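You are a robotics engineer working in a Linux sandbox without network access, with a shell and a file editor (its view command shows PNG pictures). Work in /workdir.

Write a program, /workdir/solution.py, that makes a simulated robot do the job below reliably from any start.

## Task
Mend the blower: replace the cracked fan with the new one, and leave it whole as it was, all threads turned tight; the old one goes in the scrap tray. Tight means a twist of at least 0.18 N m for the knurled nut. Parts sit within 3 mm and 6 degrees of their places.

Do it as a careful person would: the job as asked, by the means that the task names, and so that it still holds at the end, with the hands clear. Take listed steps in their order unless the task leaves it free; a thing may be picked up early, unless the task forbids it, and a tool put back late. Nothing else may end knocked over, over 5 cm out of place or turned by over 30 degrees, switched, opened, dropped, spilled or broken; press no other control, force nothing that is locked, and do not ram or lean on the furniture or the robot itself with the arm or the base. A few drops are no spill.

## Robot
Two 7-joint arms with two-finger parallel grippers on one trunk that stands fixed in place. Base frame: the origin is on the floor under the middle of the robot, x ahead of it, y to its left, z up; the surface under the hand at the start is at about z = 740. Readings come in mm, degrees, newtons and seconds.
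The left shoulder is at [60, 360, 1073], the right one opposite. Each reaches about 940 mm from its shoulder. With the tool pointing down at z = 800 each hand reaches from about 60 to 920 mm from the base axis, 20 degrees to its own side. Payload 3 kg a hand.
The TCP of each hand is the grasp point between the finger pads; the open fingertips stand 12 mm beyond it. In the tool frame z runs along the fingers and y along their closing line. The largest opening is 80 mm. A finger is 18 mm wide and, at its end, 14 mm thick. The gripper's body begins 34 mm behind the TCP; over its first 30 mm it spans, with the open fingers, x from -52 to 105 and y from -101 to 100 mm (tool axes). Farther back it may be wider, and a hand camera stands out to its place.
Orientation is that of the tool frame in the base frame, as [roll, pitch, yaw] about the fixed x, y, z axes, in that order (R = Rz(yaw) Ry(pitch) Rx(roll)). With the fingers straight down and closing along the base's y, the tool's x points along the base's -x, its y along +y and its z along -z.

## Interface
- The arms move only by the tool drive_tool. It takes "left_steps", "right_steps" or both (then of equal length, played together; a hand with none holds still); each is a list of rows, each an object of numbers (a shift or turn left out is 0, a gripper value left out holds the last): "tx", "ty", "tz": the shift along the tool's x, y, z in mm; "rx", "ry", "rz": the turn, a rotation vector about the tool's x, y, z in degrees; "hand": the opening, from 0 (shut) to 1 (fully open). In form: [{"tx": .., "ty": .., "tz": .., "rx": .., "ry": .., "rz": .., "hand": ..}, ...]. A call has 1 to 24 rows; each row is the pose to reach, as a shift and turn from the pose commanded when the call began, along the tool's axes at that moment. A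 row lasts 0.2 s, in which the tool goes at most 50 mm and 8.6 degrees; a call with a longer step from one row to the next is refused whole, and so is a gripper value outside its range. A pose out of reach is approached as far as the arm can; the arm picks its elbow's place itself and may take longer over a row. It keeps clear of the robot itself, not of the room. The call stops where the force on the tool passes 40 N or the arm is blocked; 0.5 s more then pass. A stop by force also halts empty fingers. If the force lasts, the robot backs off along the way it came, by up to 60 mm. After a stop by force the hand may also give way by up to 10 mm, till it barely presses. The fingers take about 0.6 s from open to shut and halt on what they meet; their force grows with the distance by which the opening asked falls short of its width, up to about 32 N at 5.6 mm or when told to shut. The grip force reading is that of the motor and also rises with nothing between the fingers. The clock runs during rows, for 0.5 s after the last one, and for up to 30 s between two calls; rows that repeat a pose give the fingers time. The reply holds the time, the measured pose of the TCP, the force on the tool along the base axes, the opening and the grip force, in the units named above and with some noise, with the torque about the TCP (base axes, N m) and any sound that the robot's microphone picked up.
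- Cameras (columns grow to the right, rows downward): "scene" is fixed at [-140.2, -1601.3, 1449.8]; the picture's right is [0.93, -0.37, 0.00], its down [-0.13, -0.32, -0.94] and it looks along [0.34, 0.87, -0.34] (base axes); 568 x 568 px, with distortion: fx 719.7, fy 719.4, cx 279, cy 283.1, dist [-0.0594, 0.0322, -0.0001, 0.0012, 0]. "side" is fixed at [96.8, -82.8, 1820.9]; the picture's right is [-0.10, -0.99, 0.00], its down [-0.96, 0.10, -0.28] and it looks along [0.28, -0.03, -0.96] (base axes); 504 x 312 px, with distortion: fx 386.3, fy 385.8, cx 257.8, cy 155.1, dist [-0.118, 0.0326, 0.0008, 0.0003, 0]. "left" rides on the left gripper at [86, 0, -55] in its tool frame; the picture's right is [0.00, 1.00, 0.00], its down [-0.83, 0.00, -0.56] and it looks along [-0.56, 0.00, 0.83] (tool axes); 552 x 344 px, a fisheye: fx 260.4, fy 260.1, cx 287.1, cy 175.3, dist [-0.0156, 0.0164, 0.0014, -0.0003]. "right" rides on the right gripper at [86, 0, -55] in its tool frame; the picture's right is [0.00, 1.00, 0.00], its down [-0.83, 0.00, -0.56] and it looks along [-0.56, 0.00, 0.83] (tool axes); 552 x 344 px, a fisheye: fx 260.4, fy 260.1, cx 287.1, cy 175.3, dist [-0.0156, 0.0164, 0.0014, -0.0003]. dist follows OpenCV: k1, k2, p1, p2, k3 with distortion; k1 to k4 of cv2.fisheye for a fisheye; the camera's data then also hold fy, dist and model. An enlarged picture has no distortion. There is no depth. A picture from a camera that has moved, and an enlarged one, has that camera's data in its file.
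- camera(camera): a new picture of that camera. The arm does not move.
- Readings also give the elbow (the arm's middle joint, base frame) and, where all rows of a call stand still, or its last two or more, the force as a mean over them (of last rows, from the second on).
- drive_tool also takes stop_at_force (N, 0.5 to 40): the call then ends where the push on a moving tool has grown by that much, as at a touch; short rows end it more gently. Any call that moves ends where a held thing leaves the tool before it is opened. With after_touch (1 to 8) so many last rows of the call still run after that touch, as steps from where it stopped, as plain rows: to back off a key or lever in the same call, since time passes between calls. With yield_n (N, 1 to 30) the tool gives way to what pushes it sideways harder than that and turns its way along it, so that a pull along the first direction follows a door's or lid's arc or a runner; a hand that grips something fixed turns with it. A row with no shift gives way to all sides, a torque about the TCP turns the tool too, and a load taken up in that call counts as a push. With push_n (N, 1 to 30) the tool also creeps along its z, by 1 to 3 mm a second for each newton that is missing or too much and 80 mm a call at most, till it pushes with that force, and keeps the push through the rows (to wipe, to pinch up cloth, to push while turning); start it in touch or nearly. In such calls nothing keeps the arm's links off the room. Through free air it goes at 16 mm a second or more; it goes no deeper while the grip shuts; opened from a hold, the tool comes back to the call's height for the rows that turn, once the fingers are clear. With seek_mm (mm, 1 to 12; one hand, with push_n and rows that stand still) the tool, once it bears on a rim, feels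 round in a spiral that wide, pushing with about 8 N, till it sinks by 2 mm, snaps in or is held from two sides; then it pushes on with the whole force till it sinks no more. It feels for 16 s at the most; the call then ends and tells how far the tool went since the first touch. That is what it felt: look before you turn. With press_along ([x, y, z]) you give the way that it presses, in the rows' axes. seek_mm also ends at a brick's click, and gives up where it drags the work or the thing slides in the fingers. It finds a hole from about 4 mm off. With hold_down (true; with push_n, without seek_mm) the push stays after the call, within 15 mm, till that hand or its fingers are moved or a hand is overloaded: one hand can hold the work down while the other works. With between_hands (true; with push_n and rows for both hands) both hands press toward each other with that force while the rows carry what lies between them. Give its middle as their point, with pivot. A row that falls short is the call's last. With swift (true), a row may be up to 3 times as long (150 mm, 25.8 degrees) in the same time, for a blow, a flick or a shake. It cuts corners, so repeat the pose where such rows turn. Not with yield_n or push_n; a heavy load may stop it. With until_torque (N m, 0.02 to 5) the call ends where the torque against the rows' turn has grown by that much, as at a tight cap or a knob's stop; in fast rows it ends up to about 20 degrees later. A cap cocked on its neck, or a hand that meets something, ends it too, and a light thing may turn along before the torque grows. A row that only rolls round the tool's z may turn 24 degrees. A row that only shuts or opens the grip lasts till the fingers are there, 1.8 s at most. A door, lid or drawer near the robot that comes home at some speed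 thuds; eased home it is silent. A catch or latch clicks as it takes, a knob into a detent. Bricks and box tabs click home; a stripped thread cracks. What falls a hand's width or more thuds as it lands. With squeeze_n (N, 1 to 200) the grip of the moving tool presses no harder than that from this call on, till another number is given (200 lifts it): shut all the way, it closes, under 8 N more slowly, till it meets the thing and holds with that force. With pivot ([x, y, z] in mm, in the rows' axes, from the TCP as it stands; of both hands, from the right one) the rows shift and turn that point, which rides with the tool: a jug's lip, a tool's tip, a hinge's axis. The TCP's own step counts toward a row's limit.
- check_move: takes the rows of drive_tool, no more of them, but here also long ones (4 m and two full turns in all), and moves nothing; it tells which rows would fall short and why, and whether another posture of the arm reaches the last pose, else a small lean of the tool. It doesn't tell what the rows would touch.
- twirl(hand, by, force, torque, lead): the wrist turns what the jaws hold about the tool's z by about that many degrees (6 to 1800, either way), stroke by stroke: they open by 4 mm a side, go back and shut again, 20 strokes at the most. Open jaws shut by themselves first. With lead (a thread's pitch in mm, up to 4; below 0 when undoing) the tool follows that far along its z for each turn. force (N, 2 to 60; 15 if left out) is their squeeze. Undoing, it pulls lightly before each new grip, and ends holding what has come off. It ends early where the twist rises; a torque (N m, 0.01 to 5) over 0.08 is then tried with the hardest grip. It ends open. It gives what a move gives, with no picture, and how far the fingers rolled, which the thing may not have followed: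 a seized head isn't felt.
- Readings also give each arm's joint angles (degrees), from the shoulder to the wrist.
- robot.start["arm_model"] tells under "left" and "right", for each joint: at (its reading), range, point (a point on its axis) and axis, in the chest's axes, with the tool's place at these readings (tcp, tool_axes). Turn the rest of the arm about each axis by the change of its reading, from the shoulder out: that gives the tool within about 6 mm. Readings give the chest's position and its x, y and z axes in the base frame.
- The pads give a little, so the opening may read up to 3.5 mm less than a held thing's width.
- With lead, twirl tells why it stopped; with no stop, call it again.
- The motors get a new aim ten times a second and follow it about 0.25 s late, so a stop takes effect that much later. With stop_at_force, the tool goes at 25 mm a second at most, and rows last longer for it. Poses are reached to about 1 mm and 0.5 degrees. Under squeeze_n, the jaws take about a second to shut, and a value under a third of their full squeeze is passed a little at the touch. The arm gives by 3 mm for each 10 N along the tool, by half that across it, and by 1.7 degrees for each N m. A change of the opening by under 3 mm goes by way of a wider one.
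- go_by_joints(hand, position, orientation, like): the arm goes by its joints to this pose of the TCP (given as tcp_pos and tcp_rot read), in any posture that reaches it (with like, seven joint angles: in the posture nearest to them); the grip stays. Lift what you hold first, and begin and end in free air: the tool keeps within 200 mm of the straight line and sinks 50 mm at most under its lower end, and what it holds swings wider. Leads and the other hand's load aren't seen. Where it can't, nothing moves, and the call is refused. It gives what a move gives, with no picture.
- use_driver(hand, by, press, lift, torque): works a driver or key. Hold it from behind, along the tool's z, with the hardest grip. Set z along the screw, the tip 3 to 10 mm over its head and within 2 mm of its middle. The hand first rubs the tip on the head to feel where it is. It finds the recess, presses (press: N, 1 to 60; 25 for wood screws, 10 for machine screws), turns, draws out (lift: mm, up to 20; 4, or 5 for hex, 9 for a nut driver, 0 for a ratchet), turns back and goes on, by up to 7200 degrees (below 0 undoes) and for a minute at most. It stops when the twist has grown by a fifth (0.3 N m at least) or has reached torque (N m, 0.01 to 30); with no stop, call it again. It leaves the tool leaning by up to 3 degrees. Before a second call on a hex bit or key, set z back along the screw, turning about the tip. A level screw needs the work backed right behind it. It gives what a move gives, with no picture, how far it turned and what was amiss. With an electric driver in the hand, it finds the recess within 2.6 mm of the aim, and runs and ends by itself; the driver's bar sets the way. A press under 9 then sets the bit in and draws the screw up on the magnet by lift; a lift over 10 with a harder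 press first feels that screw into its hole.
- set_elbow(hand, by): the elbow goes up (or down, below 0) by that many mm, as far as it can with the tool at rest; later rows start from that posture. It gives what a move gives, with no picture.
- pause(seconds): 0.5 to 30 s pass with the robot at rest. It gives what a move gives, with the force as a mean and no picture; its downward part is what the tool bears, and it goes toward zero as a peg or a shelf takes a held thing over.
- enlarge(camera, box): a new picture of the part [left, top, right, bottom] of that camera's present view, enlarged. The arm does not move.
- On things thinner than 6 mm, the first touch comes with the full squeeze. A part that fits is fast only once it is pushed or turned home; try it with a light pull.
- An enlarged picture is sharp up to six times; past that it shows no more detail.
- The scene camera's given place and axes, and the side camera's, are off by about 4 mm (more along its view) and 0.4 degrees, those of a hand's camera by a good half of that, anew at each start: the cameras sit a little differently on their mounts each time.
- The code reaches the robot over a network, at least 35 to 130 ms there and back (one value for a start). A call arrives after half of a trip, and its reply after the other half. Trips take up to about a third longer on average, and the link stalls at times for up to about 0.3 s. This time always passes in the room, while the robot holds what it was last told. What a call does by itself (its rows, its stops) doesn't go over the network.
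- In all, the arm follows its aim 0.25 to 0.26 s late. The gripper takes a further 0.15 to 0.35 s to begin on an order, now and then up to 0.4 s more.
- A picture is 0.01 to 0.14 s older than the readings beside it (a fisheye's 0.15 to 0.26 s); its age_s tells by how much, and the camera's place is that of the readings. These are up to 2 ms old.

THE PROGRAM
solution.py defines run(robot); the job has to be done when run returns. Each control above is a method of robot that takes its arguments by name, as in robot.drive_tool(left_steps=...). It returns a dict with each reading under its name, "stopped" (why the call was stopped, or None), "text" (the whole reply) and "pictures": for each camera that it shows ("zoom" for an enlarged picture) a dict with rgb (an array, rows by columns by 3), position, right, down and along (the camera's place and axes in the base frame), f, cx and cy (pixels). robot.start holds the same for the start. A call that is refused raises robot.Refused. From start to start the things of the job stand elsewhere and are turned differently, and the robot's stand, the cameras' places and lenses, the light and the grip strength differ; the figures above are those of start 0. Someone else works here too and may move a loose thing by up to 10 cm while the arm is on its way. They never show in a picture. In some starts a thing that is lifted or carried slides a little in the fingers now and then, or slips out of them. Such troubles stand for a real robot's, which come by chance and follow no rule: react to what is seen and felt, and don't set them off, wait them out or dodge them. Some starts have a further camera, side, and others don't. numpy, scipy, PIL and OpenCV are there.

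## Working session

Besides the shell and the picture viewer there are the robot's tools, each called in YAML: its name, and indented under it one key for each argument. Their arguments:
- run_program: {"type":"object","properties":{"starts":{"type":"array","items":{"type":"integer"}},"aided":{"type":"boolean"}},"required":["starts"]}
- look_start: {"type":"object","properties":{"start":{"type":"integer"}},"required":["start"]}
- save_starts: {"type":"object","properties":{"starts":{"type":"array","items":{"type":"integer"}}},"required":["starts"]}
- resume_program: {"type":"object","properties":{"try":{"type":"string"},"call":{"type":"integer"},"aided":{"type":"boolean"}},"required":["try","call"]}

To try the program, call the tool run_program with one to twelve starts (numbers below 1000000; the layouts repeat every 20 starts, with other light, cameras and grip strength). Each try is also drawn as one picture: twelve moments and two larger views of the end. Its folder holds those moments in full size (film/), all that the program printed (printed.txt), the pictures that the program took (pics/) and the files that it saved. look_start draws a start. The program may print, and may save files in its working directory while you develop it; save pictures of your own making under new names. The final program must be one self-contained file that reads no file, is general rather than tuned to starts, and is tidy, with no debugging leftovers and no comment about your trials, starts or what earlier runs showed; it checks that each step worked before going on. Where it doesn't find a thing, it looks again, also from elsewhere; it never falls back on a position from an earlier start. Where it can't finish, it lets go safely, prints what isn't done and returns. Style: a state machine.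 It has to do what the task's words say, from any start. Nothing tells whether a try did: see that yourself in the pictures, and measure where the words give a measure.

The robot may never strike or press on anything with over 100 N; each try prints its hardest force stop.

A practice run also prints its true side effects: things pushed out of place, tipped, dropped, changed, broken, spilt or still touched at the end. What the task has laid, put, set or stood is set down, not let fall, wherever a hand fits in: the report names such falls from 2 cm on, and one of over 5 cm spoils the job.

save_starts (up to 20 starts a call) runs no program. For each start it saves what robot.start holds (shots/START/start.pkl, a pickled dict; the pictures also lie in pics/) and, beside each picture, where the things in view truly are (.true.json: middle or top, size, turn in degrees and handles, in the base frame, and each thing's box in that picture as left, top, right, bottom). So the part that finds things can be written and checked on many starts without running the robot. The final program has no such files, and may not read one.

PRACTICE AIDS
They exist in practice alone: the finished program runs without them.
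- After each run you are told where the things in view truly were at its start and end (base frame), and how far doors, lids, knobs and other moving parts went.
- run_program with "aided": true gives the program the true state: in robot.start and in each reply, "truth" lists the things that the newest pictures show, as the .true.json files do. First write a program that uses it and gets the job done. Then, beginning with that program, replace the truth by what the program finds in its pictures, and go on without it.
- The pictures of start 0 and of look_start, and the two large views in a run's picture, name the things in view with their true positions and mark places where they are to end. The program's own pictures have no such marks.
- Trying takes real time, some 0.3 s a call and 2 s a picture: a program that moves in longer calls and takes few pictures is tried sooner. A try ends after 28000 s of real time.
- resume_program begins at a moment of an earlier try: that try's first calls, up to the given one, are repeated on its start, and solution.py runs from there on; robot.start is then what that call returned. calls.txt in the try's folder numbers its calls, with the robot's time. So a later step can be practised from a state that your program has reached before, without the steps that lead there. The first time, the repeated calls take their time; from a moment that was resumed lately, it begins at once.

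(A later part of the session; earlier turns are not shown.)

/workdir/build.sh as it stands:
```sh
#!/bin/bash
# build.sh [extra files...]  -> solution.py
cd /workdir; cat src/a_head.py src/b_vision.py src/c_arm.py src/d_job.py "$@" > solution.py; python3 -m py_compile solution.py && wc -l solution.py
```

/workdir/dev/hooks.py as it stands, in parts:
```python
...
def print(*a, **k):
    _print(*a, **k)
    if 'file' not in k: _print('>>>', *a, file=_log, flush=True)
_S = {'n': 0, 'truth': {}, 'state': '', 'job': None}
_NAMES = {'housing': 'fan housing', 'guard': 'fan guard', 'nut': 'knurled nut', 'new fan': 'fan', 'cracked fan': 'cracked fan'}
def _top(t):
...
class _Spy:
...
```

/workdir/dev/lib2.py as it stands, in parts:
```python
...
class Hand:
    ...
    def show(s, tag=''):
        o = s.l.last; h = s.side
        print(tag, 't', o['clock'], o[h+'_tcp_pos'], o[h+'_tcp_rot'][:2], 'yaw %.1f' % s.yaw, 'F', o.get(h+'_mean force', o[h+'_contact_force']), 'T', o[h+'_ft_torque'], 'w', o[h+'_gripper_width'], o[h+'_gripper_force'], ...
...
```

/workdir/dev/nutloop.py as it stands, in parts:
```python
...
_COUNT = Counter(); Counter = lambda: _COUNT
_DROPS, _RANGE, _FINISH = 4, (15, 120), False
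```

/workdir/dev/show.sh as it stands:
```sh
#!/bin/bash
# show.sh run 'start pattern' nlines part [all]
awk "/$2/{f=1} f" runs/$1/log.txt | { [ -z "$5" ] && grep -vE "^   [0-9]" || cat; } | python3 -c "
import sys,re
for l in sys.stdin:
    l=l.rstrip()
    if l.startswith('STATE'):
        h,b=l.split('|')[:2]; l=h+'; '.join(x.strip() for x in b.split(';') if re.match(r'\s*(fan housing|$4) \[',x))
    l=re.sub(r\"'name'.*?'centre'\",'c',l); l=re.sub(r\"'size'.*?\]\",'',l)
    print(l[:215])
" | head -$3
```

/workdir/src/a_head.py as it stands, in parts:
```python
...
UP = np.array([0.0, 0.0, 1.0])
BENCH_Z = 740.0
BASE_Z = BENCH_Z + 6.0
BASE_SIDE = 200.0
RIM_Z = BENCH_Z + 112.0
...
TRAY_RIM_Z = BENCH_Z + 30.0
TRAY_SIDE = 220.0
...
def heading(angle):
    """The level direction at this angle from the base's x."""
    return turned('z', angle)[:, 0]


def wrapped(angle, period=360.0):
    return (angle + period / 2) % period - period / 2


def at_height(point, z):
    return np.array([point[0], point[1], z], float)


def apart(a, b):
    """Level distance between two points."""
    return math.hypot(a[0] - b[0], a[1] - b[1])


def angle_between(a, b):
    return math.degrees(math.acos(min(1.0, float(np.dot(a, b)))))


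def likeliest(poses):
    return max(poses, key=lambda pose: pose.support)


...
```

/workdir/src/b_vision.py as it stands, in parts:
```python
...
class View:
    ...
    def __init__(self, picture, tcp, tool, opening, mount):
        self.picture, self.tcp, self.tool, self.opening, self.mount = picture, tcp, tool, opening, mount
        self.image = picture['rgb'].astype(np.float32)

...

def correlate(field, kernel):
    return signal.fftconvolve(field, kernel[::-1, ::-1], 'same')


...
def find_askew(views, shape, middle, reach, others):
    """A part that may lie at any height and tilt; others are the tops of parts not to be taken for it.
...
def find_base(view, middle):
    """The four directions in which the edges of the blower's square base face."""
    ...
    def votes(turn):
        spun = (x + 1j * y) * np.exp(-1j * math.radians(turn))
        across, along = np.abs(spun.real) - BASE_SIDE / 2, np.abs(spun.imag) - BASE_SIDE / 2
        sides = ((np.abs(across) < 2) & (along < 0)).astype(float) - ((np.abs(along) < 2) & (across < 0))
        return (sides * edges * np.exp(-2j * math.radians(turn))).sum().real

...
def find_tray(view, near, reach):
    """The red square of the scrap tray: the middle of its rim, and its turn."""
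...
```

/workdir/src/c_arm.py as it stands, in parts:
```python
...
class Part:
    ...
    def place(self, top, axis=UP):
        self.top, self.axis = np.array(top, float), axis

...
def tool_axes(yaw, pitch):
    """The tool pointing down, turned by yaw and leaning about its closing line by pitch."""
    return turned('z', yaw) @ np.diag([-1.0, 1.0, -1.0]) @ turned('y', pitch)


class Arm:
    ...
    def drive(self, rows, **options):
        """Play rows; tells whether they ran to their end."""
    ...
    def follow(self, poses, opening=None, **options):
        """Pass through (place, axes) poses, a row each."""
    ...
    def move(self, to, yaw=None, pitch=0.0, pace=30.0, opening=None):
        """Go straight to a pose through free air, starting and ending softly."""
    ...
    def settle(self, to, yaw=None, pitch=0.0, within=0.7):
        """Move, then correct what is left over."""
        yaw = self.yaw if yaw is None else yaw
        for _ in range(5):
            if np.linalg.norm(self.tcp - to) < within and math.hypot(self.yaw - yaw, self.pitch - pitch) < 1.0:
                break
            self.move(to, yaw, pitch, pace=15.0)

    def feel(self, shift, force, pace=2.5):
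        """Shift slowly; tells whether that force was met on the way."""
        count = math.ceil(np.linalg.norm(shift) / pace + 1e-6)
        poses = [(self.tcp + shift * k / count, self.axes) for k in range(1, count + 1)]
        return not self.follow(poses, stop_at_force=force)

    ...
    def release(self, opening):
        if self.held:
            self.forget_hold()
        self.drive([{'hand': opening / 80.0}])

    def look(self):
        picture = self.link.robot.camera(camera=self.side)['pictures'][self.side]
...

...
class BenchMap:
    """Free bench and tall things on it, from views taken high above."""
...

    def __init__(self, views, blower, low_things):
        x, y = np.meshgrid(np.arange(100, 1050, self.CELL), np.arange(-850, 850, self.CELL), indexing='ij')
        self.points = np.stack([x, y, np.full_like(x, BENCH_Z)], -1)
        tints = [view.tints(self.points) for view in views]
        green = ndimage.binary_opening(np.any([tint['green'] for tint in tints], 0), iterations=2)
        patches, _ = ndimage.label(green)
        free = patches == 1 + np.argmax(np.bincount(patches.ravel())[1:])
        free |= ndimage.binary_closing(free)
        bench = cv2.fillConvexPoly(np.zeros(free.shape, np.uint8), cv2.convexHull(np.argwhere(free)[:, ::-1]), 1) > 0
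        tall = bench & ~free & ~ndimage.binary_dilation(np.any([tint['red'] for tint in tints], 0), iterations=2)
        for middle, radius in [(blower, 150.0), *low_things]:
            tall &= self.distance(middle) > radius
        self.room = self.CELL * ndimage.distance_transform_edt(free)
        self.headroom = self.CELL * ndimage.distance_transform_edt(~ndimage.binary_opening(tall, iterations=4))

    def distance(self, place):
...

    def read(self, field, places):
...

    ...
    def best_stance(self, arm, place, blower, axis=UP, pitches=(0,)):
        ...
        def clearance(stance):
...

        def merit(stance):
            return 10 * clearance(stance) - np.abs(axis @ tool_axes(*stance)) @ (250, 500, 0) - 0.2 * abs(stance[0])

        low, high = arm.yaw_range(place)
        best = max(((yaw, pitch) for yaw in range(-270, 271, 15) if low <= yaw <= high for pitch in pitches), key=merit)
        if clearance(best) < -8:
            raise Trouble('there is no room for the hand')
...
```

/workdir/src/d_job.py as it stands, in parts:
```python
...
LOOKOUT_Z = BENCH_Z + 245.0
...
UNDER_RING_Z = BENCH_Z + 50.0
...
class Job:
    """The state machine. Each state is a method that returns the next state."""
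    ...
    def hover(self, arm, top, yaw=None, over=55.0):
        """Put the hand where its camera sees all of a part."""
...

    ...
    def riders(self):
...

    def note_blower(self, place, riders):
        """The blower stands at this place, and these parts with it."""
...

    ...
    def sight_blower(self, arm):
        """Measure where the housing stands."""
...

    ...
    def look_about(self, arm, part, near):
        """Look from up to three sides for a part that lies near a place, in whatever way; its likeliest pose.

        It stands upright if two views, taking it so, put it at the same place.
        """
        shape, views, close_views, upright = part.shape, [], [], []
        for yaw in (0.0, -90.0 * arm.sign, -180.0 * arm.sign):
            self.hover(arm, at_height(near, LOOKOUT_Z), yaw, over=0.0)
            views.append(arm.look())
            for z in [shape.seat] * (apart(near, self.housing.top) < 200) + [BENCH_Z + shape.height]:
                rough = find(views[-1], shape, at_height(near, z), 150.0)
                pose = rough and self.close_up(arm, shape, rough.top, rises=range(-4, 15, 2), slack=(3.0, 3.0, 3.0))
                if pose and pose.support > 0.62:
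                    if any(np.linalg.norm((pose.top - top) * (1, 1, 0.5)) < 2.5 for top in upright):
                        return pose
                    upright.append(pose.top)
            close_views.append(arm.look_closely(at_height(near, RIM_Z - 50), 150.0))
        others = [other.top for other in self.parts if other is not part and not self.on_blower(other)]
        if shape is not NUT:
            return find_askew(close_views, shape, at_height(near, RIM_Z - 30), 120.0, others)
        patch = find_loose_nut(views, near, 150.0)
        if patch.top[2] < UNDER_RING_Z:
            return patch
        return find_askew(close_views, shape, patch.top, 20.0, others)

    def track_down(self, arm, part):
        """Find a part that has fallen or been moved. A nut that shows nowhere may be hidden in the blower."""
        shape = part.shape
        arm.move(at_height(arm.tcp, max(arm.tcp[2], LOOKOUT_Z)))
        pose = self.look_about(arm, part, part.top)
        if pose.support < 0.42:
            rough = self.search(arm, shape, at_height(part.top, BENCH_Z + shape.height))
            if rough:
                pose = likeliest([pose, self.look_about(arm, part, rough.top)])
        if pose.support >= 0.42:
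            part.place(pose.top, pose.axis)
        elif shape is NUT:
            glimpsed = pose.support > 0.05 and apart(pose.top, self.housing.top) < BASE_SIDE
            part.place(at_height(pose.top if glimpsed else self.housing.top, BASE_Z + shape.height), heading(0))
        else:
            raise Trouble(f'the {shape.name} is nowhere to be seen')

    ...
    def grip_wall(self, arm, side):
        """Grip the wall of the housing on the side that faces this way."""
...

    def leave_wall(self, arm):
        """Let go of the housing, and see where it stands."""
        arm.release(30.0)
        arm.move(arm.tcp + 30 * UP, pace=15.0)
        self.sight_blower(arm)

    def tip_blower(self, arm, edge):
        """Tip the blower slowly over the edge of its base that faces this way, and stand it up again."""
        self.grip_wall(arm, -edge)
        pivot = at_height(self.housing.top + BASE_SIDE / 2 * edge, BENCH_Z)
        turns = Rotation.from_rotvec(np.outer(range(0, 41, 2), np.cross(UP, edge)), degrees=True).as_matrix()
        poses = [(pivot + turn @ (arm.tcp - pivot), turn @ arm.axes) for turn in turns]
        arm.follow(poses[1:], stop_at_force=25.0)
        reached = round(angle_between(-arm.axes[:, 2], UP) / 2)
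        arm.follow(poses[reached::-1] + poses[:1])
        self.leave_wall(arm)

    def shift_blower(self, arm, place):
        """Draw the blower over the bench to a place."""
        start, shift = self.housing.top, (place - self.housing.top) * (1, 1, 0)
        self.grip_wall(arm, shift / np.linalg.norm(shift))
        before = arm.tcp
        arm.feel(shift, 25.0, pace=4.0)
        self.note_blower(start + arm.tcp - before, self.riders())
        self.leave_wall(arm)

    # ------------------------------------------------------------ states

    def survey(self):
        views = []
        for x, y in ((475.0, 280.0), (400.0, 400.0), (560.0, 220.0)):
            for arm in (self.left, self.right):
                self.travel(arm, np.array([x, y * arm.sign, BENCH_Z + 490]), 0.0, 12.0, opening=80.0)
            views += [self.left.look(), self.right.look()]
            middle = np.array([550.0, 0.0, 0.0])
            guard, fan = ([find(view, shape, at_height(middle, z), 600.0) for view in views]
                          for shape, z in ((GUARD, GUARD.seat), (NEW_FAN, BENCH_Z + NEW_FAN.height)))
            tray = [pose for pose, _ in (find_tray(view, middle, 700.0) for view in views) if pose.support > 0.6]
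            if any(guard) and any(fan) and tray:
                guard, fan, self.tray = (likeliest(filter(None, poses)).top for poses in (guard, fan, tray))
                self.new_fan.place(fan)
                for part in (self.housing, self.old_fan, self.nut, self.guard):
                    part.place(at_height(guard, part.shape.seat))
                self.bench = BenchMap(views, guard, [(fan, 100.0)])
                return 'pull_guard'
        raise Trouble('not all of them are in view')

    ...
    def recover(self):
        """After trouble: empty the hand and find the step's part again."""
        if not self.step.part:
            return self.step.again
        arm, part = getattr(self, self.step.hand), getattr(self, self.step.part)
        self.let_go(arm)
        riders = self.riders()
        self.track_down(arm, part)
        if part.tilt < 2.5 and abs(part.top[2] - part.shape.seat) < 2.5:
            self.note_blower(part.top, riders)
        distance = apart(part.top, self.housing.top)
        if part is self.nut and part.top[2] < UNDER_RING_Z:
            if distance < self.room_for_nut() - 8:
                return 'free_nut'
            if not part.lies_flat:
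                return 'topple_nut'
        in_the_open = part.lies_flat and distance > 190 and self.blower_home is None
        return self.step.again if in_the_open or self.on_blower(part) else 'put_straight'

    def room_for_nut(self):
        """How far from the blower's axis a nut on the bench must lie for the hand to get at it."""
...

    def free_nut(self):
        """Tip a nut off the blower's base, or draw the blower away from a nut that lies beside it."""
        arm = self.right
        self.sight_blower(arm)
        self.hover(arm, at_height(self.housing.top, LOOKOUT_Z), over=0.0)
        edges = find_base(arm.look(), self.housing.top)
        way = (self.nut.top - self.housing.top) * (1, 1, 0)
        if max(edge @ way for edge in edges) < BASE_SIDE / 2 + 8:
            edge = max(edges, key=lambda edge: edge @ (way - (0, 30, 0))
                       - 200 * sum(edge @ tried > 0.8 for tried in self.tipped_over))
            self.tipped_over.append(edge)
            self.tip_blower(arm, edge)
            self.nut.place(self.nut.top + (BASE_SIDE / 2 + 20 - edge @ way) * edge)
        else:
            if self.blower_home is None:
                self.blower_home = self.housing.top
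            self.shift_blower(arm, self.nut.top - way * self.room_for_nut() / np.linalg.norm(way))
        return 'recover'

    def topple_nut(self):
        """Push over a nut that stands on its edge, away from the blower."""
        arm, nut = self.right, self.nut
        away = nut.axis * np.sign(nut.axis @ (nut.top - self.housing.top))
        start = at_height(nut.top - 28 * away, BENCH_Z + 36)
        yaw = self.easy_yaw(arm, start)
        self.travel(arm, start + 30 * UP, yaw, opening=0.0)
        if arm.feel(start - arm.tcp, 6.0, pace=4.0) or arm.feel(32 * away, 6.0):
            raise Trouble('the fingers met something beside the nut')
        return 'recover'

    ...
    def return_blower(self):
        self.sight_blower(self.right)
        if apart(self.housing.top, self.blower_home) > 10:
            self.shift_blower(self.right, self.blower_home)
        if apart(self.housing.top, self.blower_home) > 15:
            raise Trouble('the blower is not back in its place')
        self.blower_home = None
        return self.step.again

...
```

```bash
cd /workdir; for s in 161 163 164 165 166 167 168; do echo == $s; dev/show.sh 027_start$s 'INJECT' 2000 'knurled nut' | grep -E "INJECT|STATE (rec|free|topp|put|ret)|>>>|RECOV" | sed -E 's/fan housing/H/; s/knurled nut/N/; s/Could not lay the nut aside//; s/ +/ /g; s/\.( |\])/\1/g' | awk '{k=$0; sub(/[0-9.]+ H/,"",k)} !seen[k]++' | cut -c1-120 | head -24; done
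```

```text
== 161
INJECT 1 d 76 pace 25 [-0.4 -0.9 -0 ]
>>> : practice drop.
STATE recover 182.0 H [444 58 852] -59.0 0; N [407 -3 760] -93.0 180
STATE free_nut 203.4 H [444 58 852] -59.0 0; N [407 -3 760] -93.0 180
STATE recover 235.8 H [445 59 852] -59.0 0; N [372 -25 765] -94.0 160
STATE free_nut 247.5 H [445 59 852] -59.0 0; N [372 -25 765] -94.0 160
STATE recover 281.6 H [445 59 852] -59.0 0; N [364 -29 754] -101.0 180
STATE free_nut 289.4 H [445 59 852] -59.0 0; N [364 -29 754] -101.0 180
STATE recover 314.4 H [472 89 852] -59.0 0; N [364 -29 754] -101.0 180
STATE put_straight 322.2 H [472 89 852] -59.0 0; N [364 -29 754] -101.0 180
STATE return_blower 354.3 H [472 89 852] -59.0 0; N [ 336 -119 754] -145.0 180
RECOVERED 1 379.5
INJECT 2 d 28 pace 25 [-0.5 -0.8 -0 ]
>>> (1): practice drop.
STATE recover 400.4 H [447 58 852] -60.0 0; N [336 -44 754] 37.0 0
STATE free_nut 407.3 H [447 58 852] -60.0 0; N [336 -44 754] 37.0 0
STATE recover 430.1 H [455 65 852] -60.0 0; N [336 -44 754] 37.0 0
STATE put_straight 438.0 H [455 65 852] -60.0 0; N [336 -44 754] 37.0 0
STATE return_blower 470.3 H [455 65 852] -60.0 0; N [ 343 -161 754] -7.0 0
>>> (1): the right hand fell short of its aim.
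STATE recover 481.9 H [455 65 852] -60.0 0; N [ 343 -161 754] -7.0 0
STATE put_straight 490.1 H [455 65 852] -60.0 0; N [ 343 -161 754] -7.0 0
STATE return_blower 513.7 H [455 65 852] -60.0 0; N [ 345 -160 754] -7.0 0
RECOVERED 2 518.7
== 163
INJECT 1 d 32 pace 18 [ 0.3 -1 -0 ]
>>> : practice drop.
STATE recover 177.4 H [636 -44 852] -66.0 0; N [ 607 -102 781] -88.0 90
STATE free_nut 186.5 H [636 -44 852] -66.0 0; N [ 607 -102 781] -88.0 90
STATE recover 222.1 H [635 -44 852] -66.0 0; N [ 661 -191 754] 98.0 180
STATE free_nut 229.4 H [635 -44 852] -66.0 0; N [ 661 -191 754] 98.0 180
STATE recover 251.7 H [633 -36 852] -66.0 0; N [ 661 -191 754] 98.0 180
STATE put_straight 259.5 H [633 -36 852] -66.0 0; N [ 661 -191 754] 98.0 180
STATE return_blower 291.1 H [633 -36 852] -66.0 0; N [ 435 -190 754] -7.0 180
RECOVERED 1 295.5
INJECT 2 d 37 pace 18 [-0.8 -0.6 -0 ]
>>> (1): practice drop.
STATE recover 314.8 H [633 -36 852] -66.0 0; N [571 -72 829] -2.0 166
STATE put_straight 325.5 H [633 -36 852] -66.0 0; N [571 -72 829] -2.0 166
>>> (1): the fingers met something over the nut.
>>> (1): the fingers shut to 33 mm, which is not the nut.
STATE recover 473.6 H [636 -34 852] -67.0 0; N [572 -67 828] 0.0 166
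STATE put_straight 485.8 H [636 -34 852] -67.0 0; N [572 -67 829] 0.0 166
STATE recover 523.7 H [636 -34 852] -67.0 0; N [572 -67 829] 0.0 166
>>> (1): the fingers shut to 34 mm, which is not the nut.
STATE recover 585.3 H [640 -31 852] -66.0 0; N [578 -68 828] 15.0 166
STATE put_straight 597.3 H [640 -31 852] -66.0 0; N [578 -68 828] 15.0 166
>>> (1): the fingers shut to 35 mm, which is not the nut.
>>> Not done: lay the nut aside (1); take the cracked fan out; lay the cracked fan in the scrap tray; pick up the new fa
== 164
INJECT 1 d 73 pace 12 [ 0.5 -0.9 -0 ]
>>> : practice drop.
STATE recover 190.6 H [520 116 852] -67.0 0; N [539 46 819] -146.0 18
STATE put_straight 203.8 H [520 116 852] -67.0 0; N [539 46 819] -146.0 18
>>> : there is no room for the hand.
>>> Not done: lay the nut aside; take the cracked fan out; lay the cracked fan in the scrap tray; pick up the new fan; b
== 165
INJECT 1 d 84 pace 25 [-0.5 -0.8 -0 ]
>>> : practice drop.
STATE recover 172.5 H [443 -80 852] -139.0 0; N [ 394 -137 836] 160.0 86
STATE free_nut 224.9 H [443 -80 852] -139.0 0; N [ 394 -137 836] 160.0 86
STATE recover 288.5 H [445 -80 852] -139.0 0; N [ 393 -139 835] 142.0 82
STATE free_nut 317.9 H [445 -80 852] -139.0 0; N [ 393 -139 835] 142.0 82
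STATE recover 381.5 H [444 -79 852] -139.0 0; N [ 516 -240 754] -120.0 180
STATE put_straight 388.9 H [444 -79 852] -139.0 0; N [ 516 -240 754] -120.0 180
RECOVERED 1 423.6
>>> (1): the nut has left the fingers.
STATE recover 432.8 H [444 -79 852] -139.0 0; N [ 353 -485 754] -122.0 0
RECOVERED 2 438.9
>>> (2): the fingers met something over the nut.
RECOVERED 2 454.9
>>> (2): the right hand was stopped: stopped in row 1 (right hand): the arm was blocked (arm near the robot's body); the
RECOVERED 2 467.4
RECOVERED 2 483.0
RECOVERED 2 498.4
INJECT 3 d 52 pace 12 [ 0.9 -0.5 -0 ]
>>> (2): practice drop.
STATE recover 521.0 H [444 -79 852] -139.0 0; N [ 451 -156 760] 59.0 180
STATE free_nut 533.3 H [444 -79 852] -139.0 0; N [ 451 -156 760] 59.0 180
STATE recover 570.5 H [443 -79 852] -139.0 0; N [ 484 -182 763] 41.0 159
STATE free_nut 582.0 H [443 -79 852] -139.0 0; N [ 484 -182 763] 41.0 159
== 166
INJECT 2 d 89 pace 12 [-0.7 -0.7 -0 ]
>>> : practice drop.
STATE recover 201.5 H [ 441 -130 852] -91.0 0; N [ 388 -182 760] 152.0 180
STATE free_nut 220.9 H [ 441 -130 852] -91.0 0; N [ 388 -182 760] 152.0 180
STATE recover 250.6 H [ 442 -131 852] -91.0 0; N [ 401 -234 765] 108.0 158
STATE free_nut 261.4 H [ 442 -131 852] -91.0 0; N [ 401 -234 765] 108.0 158
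>>> : the housing is not to be seen where it was.
STATE recover 300.3 H [ 442 -130 866] -93.0 4; N [ 400 -238 754] 104.0 180
STATE free_nut 307.0 H [ 442 -130 866] -93.0 4; N [ 400 -238 754] 104.0 180
>>> Not done: lay the nut aside; take the cracked fan out; lay the cracked fan in the scrap tray; pick up the new fan; b
== 167
INJECT 1 d 52 pace 12 [ 0.6 -0.8 -0 ]
>>> : practice drop.
STATE recover 181.7 H [ 520 -189 852] -72.0 0; N [ 527 -258 819] -150.0 19
STATE put_straight 195.8 H [ 520 -189 852] -72.0 0; N [ 527 -258 819] -150.0 19
>>> : there is no room for the hand.
>>> Not done: lay the nut aside; take the cracked fan out; lay the cracked fan in the scrap tray; pick up the new fan; b
== 168
INJECT 1 d 32 pace 12 [ 0 -1 -0]
>>> : practice drop.
STATE recover 178.7 H [544 31 852] -92.0 0; N [487 -20 780] 37.0 113
STATE free_nut 187.7 H [544 31 852] -92.0 0; N [487 -20 780] 37.0 113
STATE recover 223.5 H [545 31 852] -92.0 0; N [507 -72 766] 37.0 22
STATE free_nut 234.1 H [545 31 852] -92.0 0; N [507 -72 766] 37.0 22
STATE recover 278.3 H [545 31 866] -94.0 4; N [501 -73 754] 50.0 0
STATE free_nut 288.6 H [545 31 866] -94.0 4; N [501 -73 754] 50.0 0
>>> : the housing is not to be seen where it was.
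STATE recover 333.6 H [553 52 852] -93.0 0; N [500 -82 754] 46.0 0
STATE free_nut 340.9 H [553 52 852] -93.0 0; N [500 -82 754] 46.0 0
STATE recover 363.3 H [559 63 852] -92.0 0; N [500 -82 754] 46.0 0
STATE put_straight 370.7 H [559 63 852] -92.0 0; N [500 -82 754] 46.0 0
>>> : the nut has left the fingers.
>>> Not done: lay the nut aside; take the cracked fan out; lay the cracked fan in the scrap tray; pick up the new fan; b
```

```bash
cd /workdir; for p in "164 190.6" "167 181.7" "163 314.8"; do set -- $p; grep " $2 s" runs/027_start$1/calls.txt | head -1; done; grep -A3 "INJECT 4" runs/027_start161/log.txt | cut -c1-60; grep -A4 "INJECT 4" runs/027_start161/log.txt | tail -1 | cut -c1-200; cat > dev/e12.py <<'E'
def run(robot):
    j = Job(_Spy(robot)); a = j.right
    def T(n): return _S['truth'].get(n)
    def st(m=''):
        h = np.array(T('fan housing')['centre'], float); t = T('knurled nut'); w = np.array(t['centre']) - h
        print(m, 'H', h, T('fan housing')['tilt'], 'fan', T('cracked fan')['yaw'], 'nut r %.0f az %.0f z %.0f tilt %s' % (math.hypot(*w[:2]), math.degrees(math.atan2(w[1], w[0])), t['centre'][2], t['tilt']))
    a.move(at_height(a.tcp, 985), opening=80.0); a.look(); st()
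    for side in _SIDES:
        h = np.array(T('fan housing')['centre'], float); n = np.array(T('knurled nut')['centre'], float); yaw = T('fan housing')['yaw']
        if n[2] < 790: break
        b = math.degrees(math.atan2(*(n - h)[1::-1])) + side; b += wrapped(yaw - b, 90); print('EDGE', side, b)
        out = heading(b); grip = at_height(h - 89.7 * out, RIM_Z - 10); y = wrapped(b + 90, 180)
        a.move(grip + 40 * UP, y, opening=30.0); a.feel(-40 * UP, 6.0, pace=4.0); a.settle(grip, y); a.drive([{'hand': 0.0}])
        pivot = at_height(h + 100 * out, BENCH_Z); hinge = np.cross(UP, out); p0, ax0 = a.tcp, a.axes
        def pose(t):
            R = Rotation.from_rotvec(hinge * t, degrees=True).as_matrix(); return pivot + R @ (p0 - pivot), R @ ax0
        last = 0
        for t in (10, 20, 30, 40):
            a.follow([pose(u) for u in np.linspace(last, t, 7)[1:]] + [pose(t)] * 3); last = t; a.look(); st(t)
        a.follow([pose(u) for u in np.linspace(last, 0, 20)[1:]] + [pose(0)]); a.release(30); a.move(a.tcp + 100 * UP); a.look(); st('end')
_SIDES = (0, 90, -90)
E
./build.sh dev/hooks.py dev/e12.py
```

```text
111 190.6 s drive_tool
101 181.7 s drive_tool
206 314.8 s drive_tool
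INJECT 4 d 80 pace 12 [-0.8 -0.6 -0. ]
   716.6 r drive n15  [310.3, -36.8, 877.5] [-180.0, 0.0, 18
   717.8 r drive n1  [310.2, -36.9, 877.4] [179.9, -0.1, 179
>>> Could not lay the nut aside (3): practice drop.
STATE recover 717.8 | fan housing [460.  64. 852.] -58.0 0; fan [505. 411. 776.] 29.0 0; knurled nut [400.  29. 830.] 110.0 15; fan guard [726. 337. 769.] -61.0 0; cracked fan [459.  64. 834.] -60.0 1
1410 solution.py
```

resume_program:
  try: "027_start164"
  call: 111
  aided: true

```text
start 164: the program ran to its end; ended at 242 s after 35 calls; force stops 0; side effects: none; picture: runs/028_start164/film.png
truly, at the start (base frame, mm): fan housing middle [520.0, 113.0, 796.0], turned -67.0 degrees; fan middle [438.0, 379.0, 758.0], turned -21.0 degrees; knurled nut middle [520.0, 113.0, 839.0], turned -67.0 degrees; fan guard middle [520.0, 113.0, 858.0], turned -67.0 degrees; cracked fan middle [516.0, 109.0, 814.0], turned -67.0 degrees; scrap top [443.0, -267.0, 744.0], turned -105.0 degrees; scrap tray middle [443.0, -267.0, 755.0], turned -105.0 degrees; leaflet middle [790.0, -59.0, 873.0], turned -89.0 degrees
truly, at the end (base frame, mm): fan housing middle [515.0, 116.0, 796.0], turned -65.0 degrees; fan middle [438.0, 379.0, 758.0], turned -21.0 degrees; knurled nut middle [650.0, 256.0, 754.0], turned -91.0 degrees; fan guard middle [675.0, 365.0, 754.0], turned -63.0 degrees; cracked fan middle [520.0, 116.0, 814.0], turned 54.0 degrees; scrap top [443.0, -267.0, 744.0], turned -105.0 degrees; leaflet middle [790.0, -59.0, 873.0], turned -89.0 degrees; scrap tray middle [443.0, -267.0, 755.0], turned -105.0 degrees
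 H [516. 117. 796.] 0 fan -62.0 nut r 73 az -63 z 809 tilt 16
EDGE 0 -65.0
10 H [521. 106. 812.] 10 fan -62.0 nut r 73 az -64 z 813 tilt 23
20 H [526.  94. 827.] 20 fan -62.0 nut r 72 az -64 z 815 tilt 32
30 H [534.  79. 838.] 30 fan -61.0 nut r 69 az -63 z 814 tilt 41
40 H [542.  64. 847.] 40 fan -61.0 nut r 64 az -64 z 811 tilt 51
end H [516. 116. 796.] 0 fan -62.0 nut r 72 az -64 z 809 tilt 16
EDGE 90 24.000000000000007
10 H [527. 121. 812.] 10 fan -61.0 nut r 72 az -61 z 825 tilt 10
20 H [538. 126. 826.] 20 fan -61.0 nut r 73 az -58 z 838 tilt 12
30 H [554. 134. 839.] 30 fan 57.0 nut r 155 az 52 z 755 tilt 84
40 H [566. 138. 845.] 37 fan 60.0 nut r 145 az 55 z 754 tilt 90
end H [515. 116. 796.] 0 fan 54.0 nut r 194 az 46 z 754 tilt 90
```

resume_program:
  try: "027_start167"
  call: 101
  aided: true

```text
start 167: the program ran to its end; ended at 207 s after 18 calls; force stops 0; side effects: none; picture: runs/029_start167/film.png
truly, at the start (base frame, mm): fan housing middle [519.0, -190.0, 796.0], turned -73.0 degrees; fan middle [491.0, 80.0, 758.0], turned 165.0 degrees; knurled nut middle [519.0, -190.0, 839.0], turned -73.0 degrees; fan guard middle [519.0, -190.0, 858.0], turned -73.0 degrees; cracked fan middle [515.0, -194.0, 814.0], turned -73.0 degrees; scrap top [534.0, -455.0, 744.0], turned -93.0 degrees; scrap tray middle [534.0, -455.0, 755.0], turned -93.0 degrees; leaflet middle [827.0, -235.0, 873.0], turned -81.0 degrees
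truly, at the end (base frame, mm): fan housing middle [518.0, -190.0, 796.0], turned -72.0 degrees; fan middle [491.0, 80.0, 758.0], turned 165.0 degrees; knurled nut middle [514.0, -307.0, 753.0], turned -15.0 degrees; fan guard middle [631.0, 265.0, 754.0], turned -72.0 degrees; cracked fan middle [514.0, -195.0, 814.0], turned -71.0 degrees; scrap top [534.0, -455.0, 744.0], turned -93.0 degrees; leaflet middle [827.0, -235.0, 873.0], turned -81.0 degrees; scrap tray middle [534.0, -455.0, 755.0], turned -93.0 degrees
 H [ 519. -190.  796.] 0 fan -71.0 nut r 53 az -54 z 817 tilt 18
EDGE 0 -72.0
10 H [ 523. -202.  812.] 9 fan -71.0 nut r 73 az -108 z 758 tilt 171
20 H [ 526. -213.  827.] 20 fan -71.0 nut r 64 az -114 z 764 tilt 160
30 H [ 531. -229.  839.] 30 fan -71.0 nut r 78 az -103 z 752 tilt 156
40 H [ 538. -247.  847.] 40 fan -71.0 nut r 65 az -112 z 753 tilt 152
end H [ 518. -190.  796.] 0 fan -71.0 nut r 117 az -92 z 753 tilt 154
```

resume_program:
  try: "027_start163"
  call: 206
  aided: true

```text
start 163: the program ran to its end; ended at 317 s after 2 calls; force stops 1, the hardest at 40 N; side effects: none; picture: runs/030_start163/film.png
truly, at the start (base frame, mm): fan housing middle [635.0, -44.0, 796.0], turned -66.0 degrees; fan middle [691.0, 288.0, 758.0], turned 170.0 degrees; knurled nut middle [635.0, -44.0, 839.0], turned -66.0 degrees; fan guard middle [635.0, -44.0, 858.0], turned -66.0 degrees; cracked fan middle [632.0, -48.0, 814.0], turned -66.0 degrees; scrap top [503.0, -382.0, 744.0], turned -93.0 degrees; scrap tray middle [503.0, -382.0, 755.0], turned -93.0 degrees
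truly, at the end (base frame, mm): fan housing middle [634.0, -37.0, 796.0], turned -67.0 degrees; fan middle [691.0, 288.0, 758.0], turned 170.0 degrees; knurled nut middle [681.0, -135.0, 751.0], turned -178.0 degrees; fan guard middle [498.0, 165.0, 754.0], turned -66.0 degrees; cracked fan middle [631.0, -42.0, 814.0], turned -51.0 degrees; scrap top [503.0, -382.0, 744.0], turned -93.0 degrees; scrap tray middle [503.0, -382.0, 755.0], turned -93.0 degrees; leaflet middle [925.0, -106.0, 873.0], turned -86.0 degrees
 H [634. -37. 796.] 0 fan -51.0 nut r 109 az -64 z 751 tilt 164
```

```bash
cd /workdir; f(){ sed -E 's/ F \[([^]]*)\] T \S+/ F[\1]/; s/; the commanded.*//; s/ +/ /g' | cut -c1-200; }; grep -B3 "fell short" runs/027_start161/log.txt | f; for s in 161 165 168; do echo == $s; grep -E -B1 "passed|too high|exceed|40 N|force on the tool (is|went|pass)" runs/027_start$s/log.txt | f | head -12; done; echo; awk '/RECOVERED 2 438/{f=1} f' runs/027_start165/log.txt | grep -vE "FIND|MEAS|STATE" | head -30 | f
```

```text
 480.1 r drive n3 [386.8, 5.3, 879.0] [-180.0, -0.6, 131.7] F[0.2, -0.4, 0.5] w 30.3 0.0 
 481.1 r drive n10 {'stop_at_force': 6.0} [388.1, 5.2, 877.9] [-180.0, -0.6, 131.7] F[0.1, 0.3, -0.1] w 30.3 0.2 
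 481.9 r drive n4 [388.7, 4.3, 876.3] [-180.0, -0.6, 131.7] F[-1.3, 0.6, -0.5] w 30.3 0.0 
>>> Could not lay the nut aside (1): the right hand fell short of its aim.
== 161
 914.6 r drive n5 [399.9, 28.6, 876.0] [179.9, 0.1, 149.9] F[0.1, 0.7, -0.4] w 47.1 0.1 
 916.1 r drive n13 {'stop_at_force': 6.0} [399.3, 29.6, 864.3] [179.9, 0.1, 149.9] F[-0.3, 0.6, 0.0] w 47.1 0.1 stops so far: 1, the hardest at 40 N | stopped in row 5 (right hand): the force on the t
--
STATE recover 916.1 | fan housing [460. 64. 852.] -58.0 0; fan [505. 411. 776.] 29.0 0; knurled nut [399. 29. 830.] 110.0 15; fan guard [726. 337. 769.] -61.0 0; cracked fan [459. 64. 834.] -60.0 1 | 
 917.9 r drive n6 [398.7, 28.8, 985.1] [179.9, 0.1, 149.9] F[0.5, 0.3, -0.4] w 47.1 0.1 stops so far: 1, the hardest at 40 N
 920.0 r drive n7 [375.6, 30.2, 984.4] [-179.9, 0.0, 180.0] F[-1.1, -0.4, -0.7] w 80.1 0.0 stops so far: 1, the hardest at 40 N
--
 MEASURE v174 nut [433.1 30.6 757. ] axis [-1.9 -0.6] sup 0.35 intool [-57.5 0.8 227.4] err [ 34.1 1.6 -73. ] tilt 15 yaw 110.0
 922.8 r drive n4 [375.2, 30.7, 984.5] [180.0, 0.1, -89.4] F[-0.3, -0.8, -0.7] w 80.1 0.0 stops so far: 1, the hardest at 40 N
 924.0 r drive n3 [398.9, 4.5, 985.6] [179.6, -0.2, -90.4] F[0.1, 0.1, -0.3] w 80.1 0.0 stops so far: 1, the hardest at 40 N
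--
 MEASURE v178 nut [398.7 57.4 771.8] axis [ 1. -4.5] sup 0.47 intool [-53.7 -0.9 213.6] err [ -0.3 28.4 -58.2] tilt 15 yaw 110.0
== 165
 101.2 r drive n1 [443.8, -80.3, 848.2] [-179.9, -0.1, 115.9] F[0.4, 0.3, 0.1] w 41.1 0.0 
 102.4 r drive n1 [441.9, -80.4, 848.4] [-179.8, -0.1, 115.9] F[-0.2, -1.1, 0.5] w 28.3 30.2 stops so far: 1, the hardest at 40 N | stopped in row 1 (right hand): the force on the tool passed its limi
 105.6 r drive n13 {'until_torque': 1.0} [441.0, -79.3, 849.3] [179.9, -0.1, 46.8] F[-0.5, 3.8, 2.6] w 28.3 29.6 stops so far: 1, the hardest at 40 N
 106.8 r drive n1 [440.8, -80.6, 848.3] [180.0, 0.2, 46.3] F[0.9, -0.8, -0.4] w 41.0 0.1 stops so far: 1, the hardest at 40 N
 109.9 r drive n13 [442.5, -80.8, 849.3] [-179.9, -0.1, 115.5] F[-0.4, -0.6, 0.6] w 41.0 0.0 stops so far: 1, the hardest at 40 N
 110.7 r drive n1 [443.7, -80.8, 849.4] [-179.9, -0.1, 116.5] F[0.2, -0.5, 0.6] w 41.0 0.1 stops so far: 1, the hardest at 40 N
 111.9 r drive n1 [442.8, -80.9, 849.2] [-179.7, -0.1, 116.5] F[-4.1, -1.6, 1.8] w 28.4 30.0 stops so far: 1, the hardest at 40 N
 115.1 r drive n13 {'until_torque': 1.0} [443.4, -81.9, 850.3] [179.9, 0.0, 46.2] F[-1.2, -3.2, 0.7] w 28.4 30.3 stops so far: 1, the hardest at 40 N
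 116.7 r drive n1 [443.4, -81.9, 850.3] [-180.0, 0.0, 46.4] F[-0.3, 0.2, 0.0] w 41.0 0.0 stops so far: 1, the hardest at 40 N
 119.9 r drive n13 [443.6, -80.5, 850.2] [180.0, -0.1, 115.4] F[-0.5, -0.2, -0.2] w 41.0 0.0 stops so far: 1, the hardest at 40 N
 121.0 r drive n1 [443.8, -80.4, 850.2] [179.9, -0.1, 115.6] F[0.9, 1.0, 0.6] w 28.3 30.3 stops so far: 1, the hardest at 40 N
 124.3 r drive n13 {'until_torque': 1.0} [442.6, -79.7, 851.5] [179.9, 0.0, 46.8] F[-2.8, 1.2, 3.1] w 28.0 30.0 stops so far: 1, the hardest at 40 N
== 168
 326.4 r drive n1 [579.3, 117.8, 841.8] [-179.3, 0.2, 157.2] F[0.9, 0.6, 1.2] w 5.6 30.1 
 328.2 r drive n15 {'stop_at_force': 25.0} [586.0, 135.2, 841.3] [-179.7, 0.0, 157.3] F[-1.4, -0.9, 0.2] w 4.2 30.4 stops so far: 1, the hardest at 40 N | stopped in row 6 (right hand): the force on t
 329.4 r drive n1 [586.0, 135.3, 841.3] [-179.3, 0.2, 157.3] F[0.4, 0.3, -0.6] w 30.7 0.0 stops so far: 1, the hardest at 40 N
 330.6 r drive n3 [586.7, 135.5, 872.7] [-179.9, -0.2, 157.3] F[-0.7, -0.2, -0.6] w 30.7 0.0 stops so far: 1, the hardest at 40 N
 331.7 r drive n3 [586.0, 135.1, 909.8] [-179.9, -0.2, 157.3] F[-1.3, 0.4, 0.4] w 30.7 0.0 stops so far: 1, the hardest at 40 N
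 333.6 r drive n6 [525.9, 51.7, 905.6] [179.8, 0.3, 179.7] F[-1.3, 0.7, 0.2] w 79.6 0.0 stops so far: 1, the hardest at 40 N
--
STATE recover 333.6 | fan housing [553. 52. 852.] -93.0 0; fan [690. 447. 776.] -124.0 0; knurled nut [500. -82. 754.] 46.0 0; fan guard [521. 280. 769.] -93.0 0; cracked fan [553. 52. 832.] -86.0 0 |
 335.4 r drive n4 [526.5, 53.1, 983.8] [-179.7, -0.1, 179.7] F[0.0, -0.2, 0.0] w 79.6 0.0 stops so far: 1, the hardest at 40 N
 337.1 r drive n6 [474.0, -77.3, 986.8] [179.8, -0.1, -179.8] F[0.4, 0.3, 0.6] w 79.6 0.0 stops so far: 1, the hardest at 40 N
--
 MEASURE v77 nut [498.4 -81.6 756.2] axis [ 0. -0.] sup 0.97 intool [-24.8 -5.1 230.6] err [-1.6 0.4 2.2] tilt 0 yaw 46.0

RECOVERED 2 438.9
 440.9 r drive n4 [346.3, -562.4, 984.8] [-180.0, -0.3, 179.5] F[0.0, -1.1, -0.3] w 80.1 0.1 stops so far: 1, the hardest at 40 N
 442.5 r drive n5 [334.3, -490.6, 910.2] [-179.9, 0.3, -179.5] F[-1.3, -0.1, 1.1] w 80.1 0.0 stops so far: 1, the hardest at 40 N
 444.3 r drive n5 [337.3, -488.3, 811.7] [179.9, -0.3, 180.0] F[-0.5, -0.6, 0.1] w 80.1 0.0 stops so far: 1, the hardest at 40 N
 446.0 r drive n3 [354.2, -483.7, 779.7] [178.9, 0.6, -179.8] F[-4.2, -2.1, 31.2] w 47.0 0.1 stops so far: 1, the hardest at 40 N
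 446.9 r drive n6 {'stop_at_force': 6.0} [353.9, -483.6, 779.7] [177.6, 1.3, -179.7] F[-3.1, -1.7, 15.1] w 47.0 0.0 stops so far: 2, the hardest at 45 N | stopped in row 2 (right hand): the force on t
>>> Could not lay the nut aside (2): the fingers met something over the nut.
 450.8 r drive n8 [355.0, -482.1, 982.5] [-179.1, -0.5, -179.7] F[0.9, 0.8, -0.3] w 47.2 0.0 stops so far: 2, the hardest at 45 N
 452.1 r drive n1 [337.3, -487.0, 986.5] [-179.7, 0.1, 179.9] F[-0.3, -0.2, 0.3] w 80.0 0.1 stops so far: 2, the hardest at 45 N
 454.1 r drive n4 [337.8, -485.3, 986.3] [179.9, -0.2, -89.5] F[0.5, 0.2, 0.5] w 80.0 0.1 stops so far: 2, the hardest at 45 N
 454.9 r drive n1 [353.4, -510.7, 984.7] [-179.8, 0.2, -90.5] F[0.1, -0.1, 0.4] w 80.0 0.0 stops so far: 2, the hardest at 45 N
RECOVERED 2 454.9
 456.8 r drive n4 [352.8, -509.7, 984.7] [-179.9, 0.3, 179.3] F[-0.4, -0.1, 0.7] w 80.0 0.0 stops so far: 2, the hardest at 45 N
 458.2 r drive n4 [337.7, -492.0, 912.0] [179.8, -0.3, -179.3] F[-1.0, 0.1, 0.2] w 80.0 0.0 stops so far: 2, the hardest at 45 N
 460.0 r drive n5 [335.7, -489.4, 810.6] [-180.0, 0.2, -179.9] F[-0.1, -0.4, 0.3] w 80.0 0.0 stops so far: 2, the hardest at 45 N
 461.0 r drive n3 [335.6, -489.6, 810.4] [-180.0, 0.2, -179.9] F[1.3, -0.1, -0.2] w 46.9 0.2 stops so far: 3, the hardest at 45 N | stopped in row 1 (right hand): the arm was blocked (arm near the rob
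>>> Could not lay the nut aside (2): the right hand was stopped: stopped in row 1 (right hand): the arm was blocked (arm near the robot's body)
 463.3 r drive n7 [334.9, -491.1, 985.1] [-179.9, 0.3, -179.9] F[0.3, -0.3, 0.0] w 46.9 0.0 stops so far: 3, the hardest at 45 N
 464.6 r drive n1 [336.8, -487.9, 985.0] [-180.0, -0.5, -179.9] F[0.2, 0.4, -0.4] w 79.9 0.0 stops so far: 3, the hardest at 45 N
 466.6 r drive n4 [336.6, -486.4, 983.9] [179.8, 0.2, -89.4] F[0.5, 0.5, 0.8] w 79.9 0.0 stops so far: 3, the hardest at 45 N
 467.4 r drive n1 [354.2, -510.0, 986.5] [-179.9, -0.1, -90.6] F[0.1, 0.2, 1.5] w 79.9 0.1 stops so far: 3, the hardest at 45 N
RECOVERED 2 467.4
 469.3 r drive n4 [352.9, -509.3, 986.0] [-179.7, -0.2, 179.5] F[0.5, 1.1, 0.8] w 79.9 0.0 stops so far: 3, the hardest at 45 N
 470.7 r drive n4 [335.7, -487.9, 912.4] [180.0, -0.1, -179.6] F[0.1, 0.0, 0.7] w 79.9 0.1 stops so far: 3, the hardest at 45 N
 472.6 r drive n5 [338.8, -490.9, 810.8] [179.6, 0.3, -179.7] F[0.0, -0.8, 0.1] w 79.9 0.0 stops so far: 3, the hardest at 45 N
 474.3 r drive n3 [352.0, -486.2, 773.3] [-179.7, 0.2, 179.9] F[0.0, 0.8, 0.4] w 47.3 0.1 stops so far: 3, the hardest at 45 N
 475.8 r drive n5 {'stop_at_force': 6.0} [352.0, -485.2, 764.4] [-179.9, 0.2, 179.9] F[0.6, -0.4, 0.9] w 47.3 0.1 stops so far: 3, the hardest at 45 N | stopped in row 5 (right hand): the force on the
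>>> Could not lay the nut aside (2): the fingers met something over the nut.
 478.9 r drive n9 [352.4, -483.3, 983.0] [179.9, -0.1, 179.9] F[0.7, 0.1, -0.5] w 47.3 0.1 stops so far: 3, the hardest at 45 N
 480.2 r drive n1 [336.4, -487.9, 984.8] [-179.8, -0.3, -180.0] F[0.2, 0.1, -0.3] w 80.3 0.0 stops so far: 3, the hardest at 45 N
```

```bash
cd /workdir; python3 - <<'E'
def rep(a,b):
    global s
    assert s.count(a)==1,(s.count(a),a); s=s.replace(a,b)
p='src/d_job.py'; s=open(p).read()
rep('''        if patch.top[2] < UNDER_RING_Z:
            return patch
        return find_askew(close_views, shape, patch.top, 20.0, others)
''','''        on_hub = patch.top[2] > RIM_Z - 25 and apart(patch.top, self.housing.top) < 25
        return find_askew(close_views, shape, patch.top, 20.0, others) if on_hub else patch
''')
rep('''            part.place(at_height(pose.top if glimpsed else self.housing.top, BASE_Z + shape.height), heading(0))
''','''            part.place(pose.top if glimpsed else at_height(self.housing.top, BASE_Z), heading(0))
''')
old=s[s.index("    def tip_blower("):s.index("    def shift_blower(")]
rep(old,'''    def tip_blower(self, arm, edge):
        """Tip the blower slowly over the edge of its base that faces this way, draw it back a little, stand it up."""
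        self.grip_wall(arm, -edge)
        start, pivot = arm.tcp, at_height(self.housing.top + BASE_SIDE / 2 * edge, BENCH_Z)
        turns = Rotation.from_rotvec(np.outer(range(0, 41, 2), np.cross(UP, edge)), degrees=True).as_matrix()
        poses = [(pivot + turn @ (start - pivot), turn @ arm.axes) for turn in turns]
        arm.follow(poses[1:], stop_at_force=25.0)
        reached = round(angle_between(-arm.axes[:, 2], UP) / 2)
        arm.feel(-20 * edge, 20.0)
        back = (arm.tcp - poses[reached][0]) @ edge * edge
        arm.follow([(place + back, axes) for place, axes in poses[reached::-1] + poses[:1]])
        self.leave_wall(arm, start)

''')
old=s[s.index("    def shift_blower("):s.index("    # ------------------------------------------------------------ states")]
rep(old,'''    def shift_blower(self, arm, place):
        """Draw the blower over the bench to a place."""
        shift = (place - self.housing.top) * (1, 1, 0)
        self.grip_wall(arm, shift / np.linalg.norm(shift))
        start = arm.tcp
        arm.feel(shift, 25.0, pace=4.0)
        self.leave_wall(arm, start)

''')
rep('''    def leave_wall(self, arm):
        """Let go of the housing, and see where it stands."""
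        arm.release(30.0)
''','''    def leave_wall(self, arm, start):
        """Let go of the housing, which was gripped at start, and see where it stands."""
        self.note_blower(self.housing.top + arm.tcp - start, self.riders())
        arm.release(30.0)
''')
old=s[s.index("        if part is self.nut and part.top[2] < UNDER_RING_Z:"):s.index("        in_the_open = part.lies_flat")]
rep(old,'''        if part is self.nut and (part.tilt > 80 or part.top[2] < UNDER_RING_Z):
            if distance < self.room_for_nut() - 8:
                return 'free_nut'
            if part.tilt > 80:
                return 'topple_nut'
''')
old=s[s.index("    def free_nut("):s.index("    def topple_nut(")]
rep(old,'''    def free_nut(self):
        """Tip a nut out of the blower, or draw the blower away from a nut that lies beside it."""
        arm = self.right
        self.sight_blower(arm)
        self.hover(arm, at_height(self.housing.top, LOOKOUT_Z), over=0.0)
        edges = find_base(arm.look(), self.housing.top)
        way = (self.nut.top - self.housing.top) * (1, 1, 0)
        edge = max(edges, key=way.dot)
        if self.blower_home is None:
            self.blower_home = self.housing.top
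        if way @ edge > BASE_SIDE / 2 + 8:
            self.shift_blower(arm, self.nut.top - way * self.room_for_nut() / np.linalg.norm(way))
            return 'recover'
        if way @ edge < BASE_SIDE / 2 - 12:
            downhill = np.cross(UP, way) if self.nut.top[2] > UNDER_RING_Z else way
            edge = max(edges, key=lambda side: side @ (downhill - (0, 30, 0))
                       - 200 * sum(side @ tried > 0.8 for tried in self.tipped_over))
        self.tipped_over.append(edge)
        self.nut.place(self.nut.top + (BASE_SIDE / 2 - way @ edge) * edge)
        self.tip_blower(arm, edge)
        return 'recover'

''')
rep('''        if apart(self.housing.top, self.blower_home) > 10:
            self.shift_blower(self.right, self.blower_home)
        if apart(self.housing.top, self.blower_home) > 15:
''','''        if apart(self.housing.top, self.blower_home) > 15:
            self.shift_blower(self.right, self.blower_home)
        if apart(self.housing.top, self.blower_home) > 25:
''')
rep('''            tray = [pose for pose, _ in (find_tray(view, middle, 700.0) for view in views) if pose.support > 0.6]
            if any(guard) and any(fan) and tray:
                guard, fan, self.tray = (likeliest(filter(None, poses)).top for poses in (guard, fan, tray))
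''','''            tray, tray_turn = max((find_tray(view, middle, 700.0) for view in views), key=lambda seen: seen[0].support)
            if any(guard) and any(fan) and tray.support > 0.6:
                guard, fan = (likeliest(filter(None, poses)).top for poses in (guard, fan))
                self.tray = tray.top
''')
rep("BenchMap(views, guard, [(fan, 100.0)])","BenchMap(views, guard, fan, tray.top, tray_turn)")
open(p,'w').write(s)

p='src/b_vision.py'; s=open(p).read()
rep('''def correlate(''','''def outside_square(x, y, side, turn):
    """How far points lie outside a turned square about the origin."""
    spun = (x + 1j * y) * np.exp(-1j * math.radians(turn))
    return np.maximum(np.abs(spun.real), np.abs(spun.imag)) - side / 2


def correlate(''')
rep('''        spun = (x + 1j * y) * np.exp(-1j * math.radians(turn))
        out = np.maximum(np.abs(spun.real), np.abs(spun.imag)) - TRAY_SIDE / 2
''','''        out = outside_square(x, y, TRAY_SIDE, turn)
''')
open(p,'w').write(s)

p='src/c_arm.py'; s=open(p).read()
rep("def __init__(self, views, blower, low_things):","def __init__(self, views, blower, fan, tray, tray_turn):")
rep('''        for middle, radius in [(blower, 150.0), *low_things]:
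            tall &= self.distance(middle) > radius
''','''        tall &= (self.distance(blower) > 150) & (self.distance(fan) > 100)
        self.from_tray_wall = np.abs(outside_square(x - tray[0], y - tray[1], TRAY_SIDE, tray_turn))
''')
rep('''        def merit(stance):
            return 10 * clearance(stance) - np.abs(axis @ tool_axes(*stance)) @ (250, 500, 0) - 0.2 * abs(stance[0])
''','''        def merit(stance):
            axes = tool_axes(*stance)
            finger_room = self.read(self.from_tray_wall, place + np.outer((-38, -22, 22, 38), axes[:, 1])).min()
            return (10 * clearance(stance) + 8 * min(finger_room, 20) * (place[2] < TRAY_RIM_Z - 5)
                    - np.abs(axis @ axes) @ (250, 500, 0) - 0.2 * abs(stance[0]))
''')
open(p,'w').write(s)
E
sed -i 's/_DROPS, _RANGE, _FINISH = 4/_DROPS, _RANGE, _FINISH = 3/' dev/nutloop.py; ./build.sh dev/hooks.py dev/nutloop.py
cat > dev/nl.sh <<'E'
#!/bin/bash
for d in runs/$1*; do s=${d#runs/}; echo == $s; dev/show.sh $s 'STATE park_nut' 3000 'knurled nut' | grep -E "INJECT|STATE (free|topp|put|ret|give)|>>>|RECOV" | grep -v "practice drop" | python3 -c "
import sys,re,math
last=None
for l in sys.stdin:
    m=re.match(r'STATE (\w+) \S+ fan housing \[(.*?)\] \S+ (\d+); knurled nut \[(.*?)\] \S+ (\d+)',l)
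    if m:
        h=list(map(float,m[2].split())); n=list(map(float,m[4].split()))
        l=' %s(%s r%.0f a%.0f z%.0f t%s)'%(m[1][:6],'H%.0f,%.0f'%tuple(h[:2])+('' if m[3]=='0' else ' TILT'),math.hypot(n[0]-h[0],n[1]-h[1]),math.degrees(math.atan2(n[1]-h[1],n[0]-h[0])),n[2],m[5])
    elif l.startswith('INJECT'): l='\n'+' '.join(l.split()[1:6])+':'
    elif l.startswith('RECOV'): l=' OK'
    else: l=' ['+l.split(': ',1)[-1].strip()[:45]+']'
    if l!=last: print(l,end='')
    last=l
print()"; done
E
chmod +x dev/nl.sh
```

```text
1433 solution.py
```

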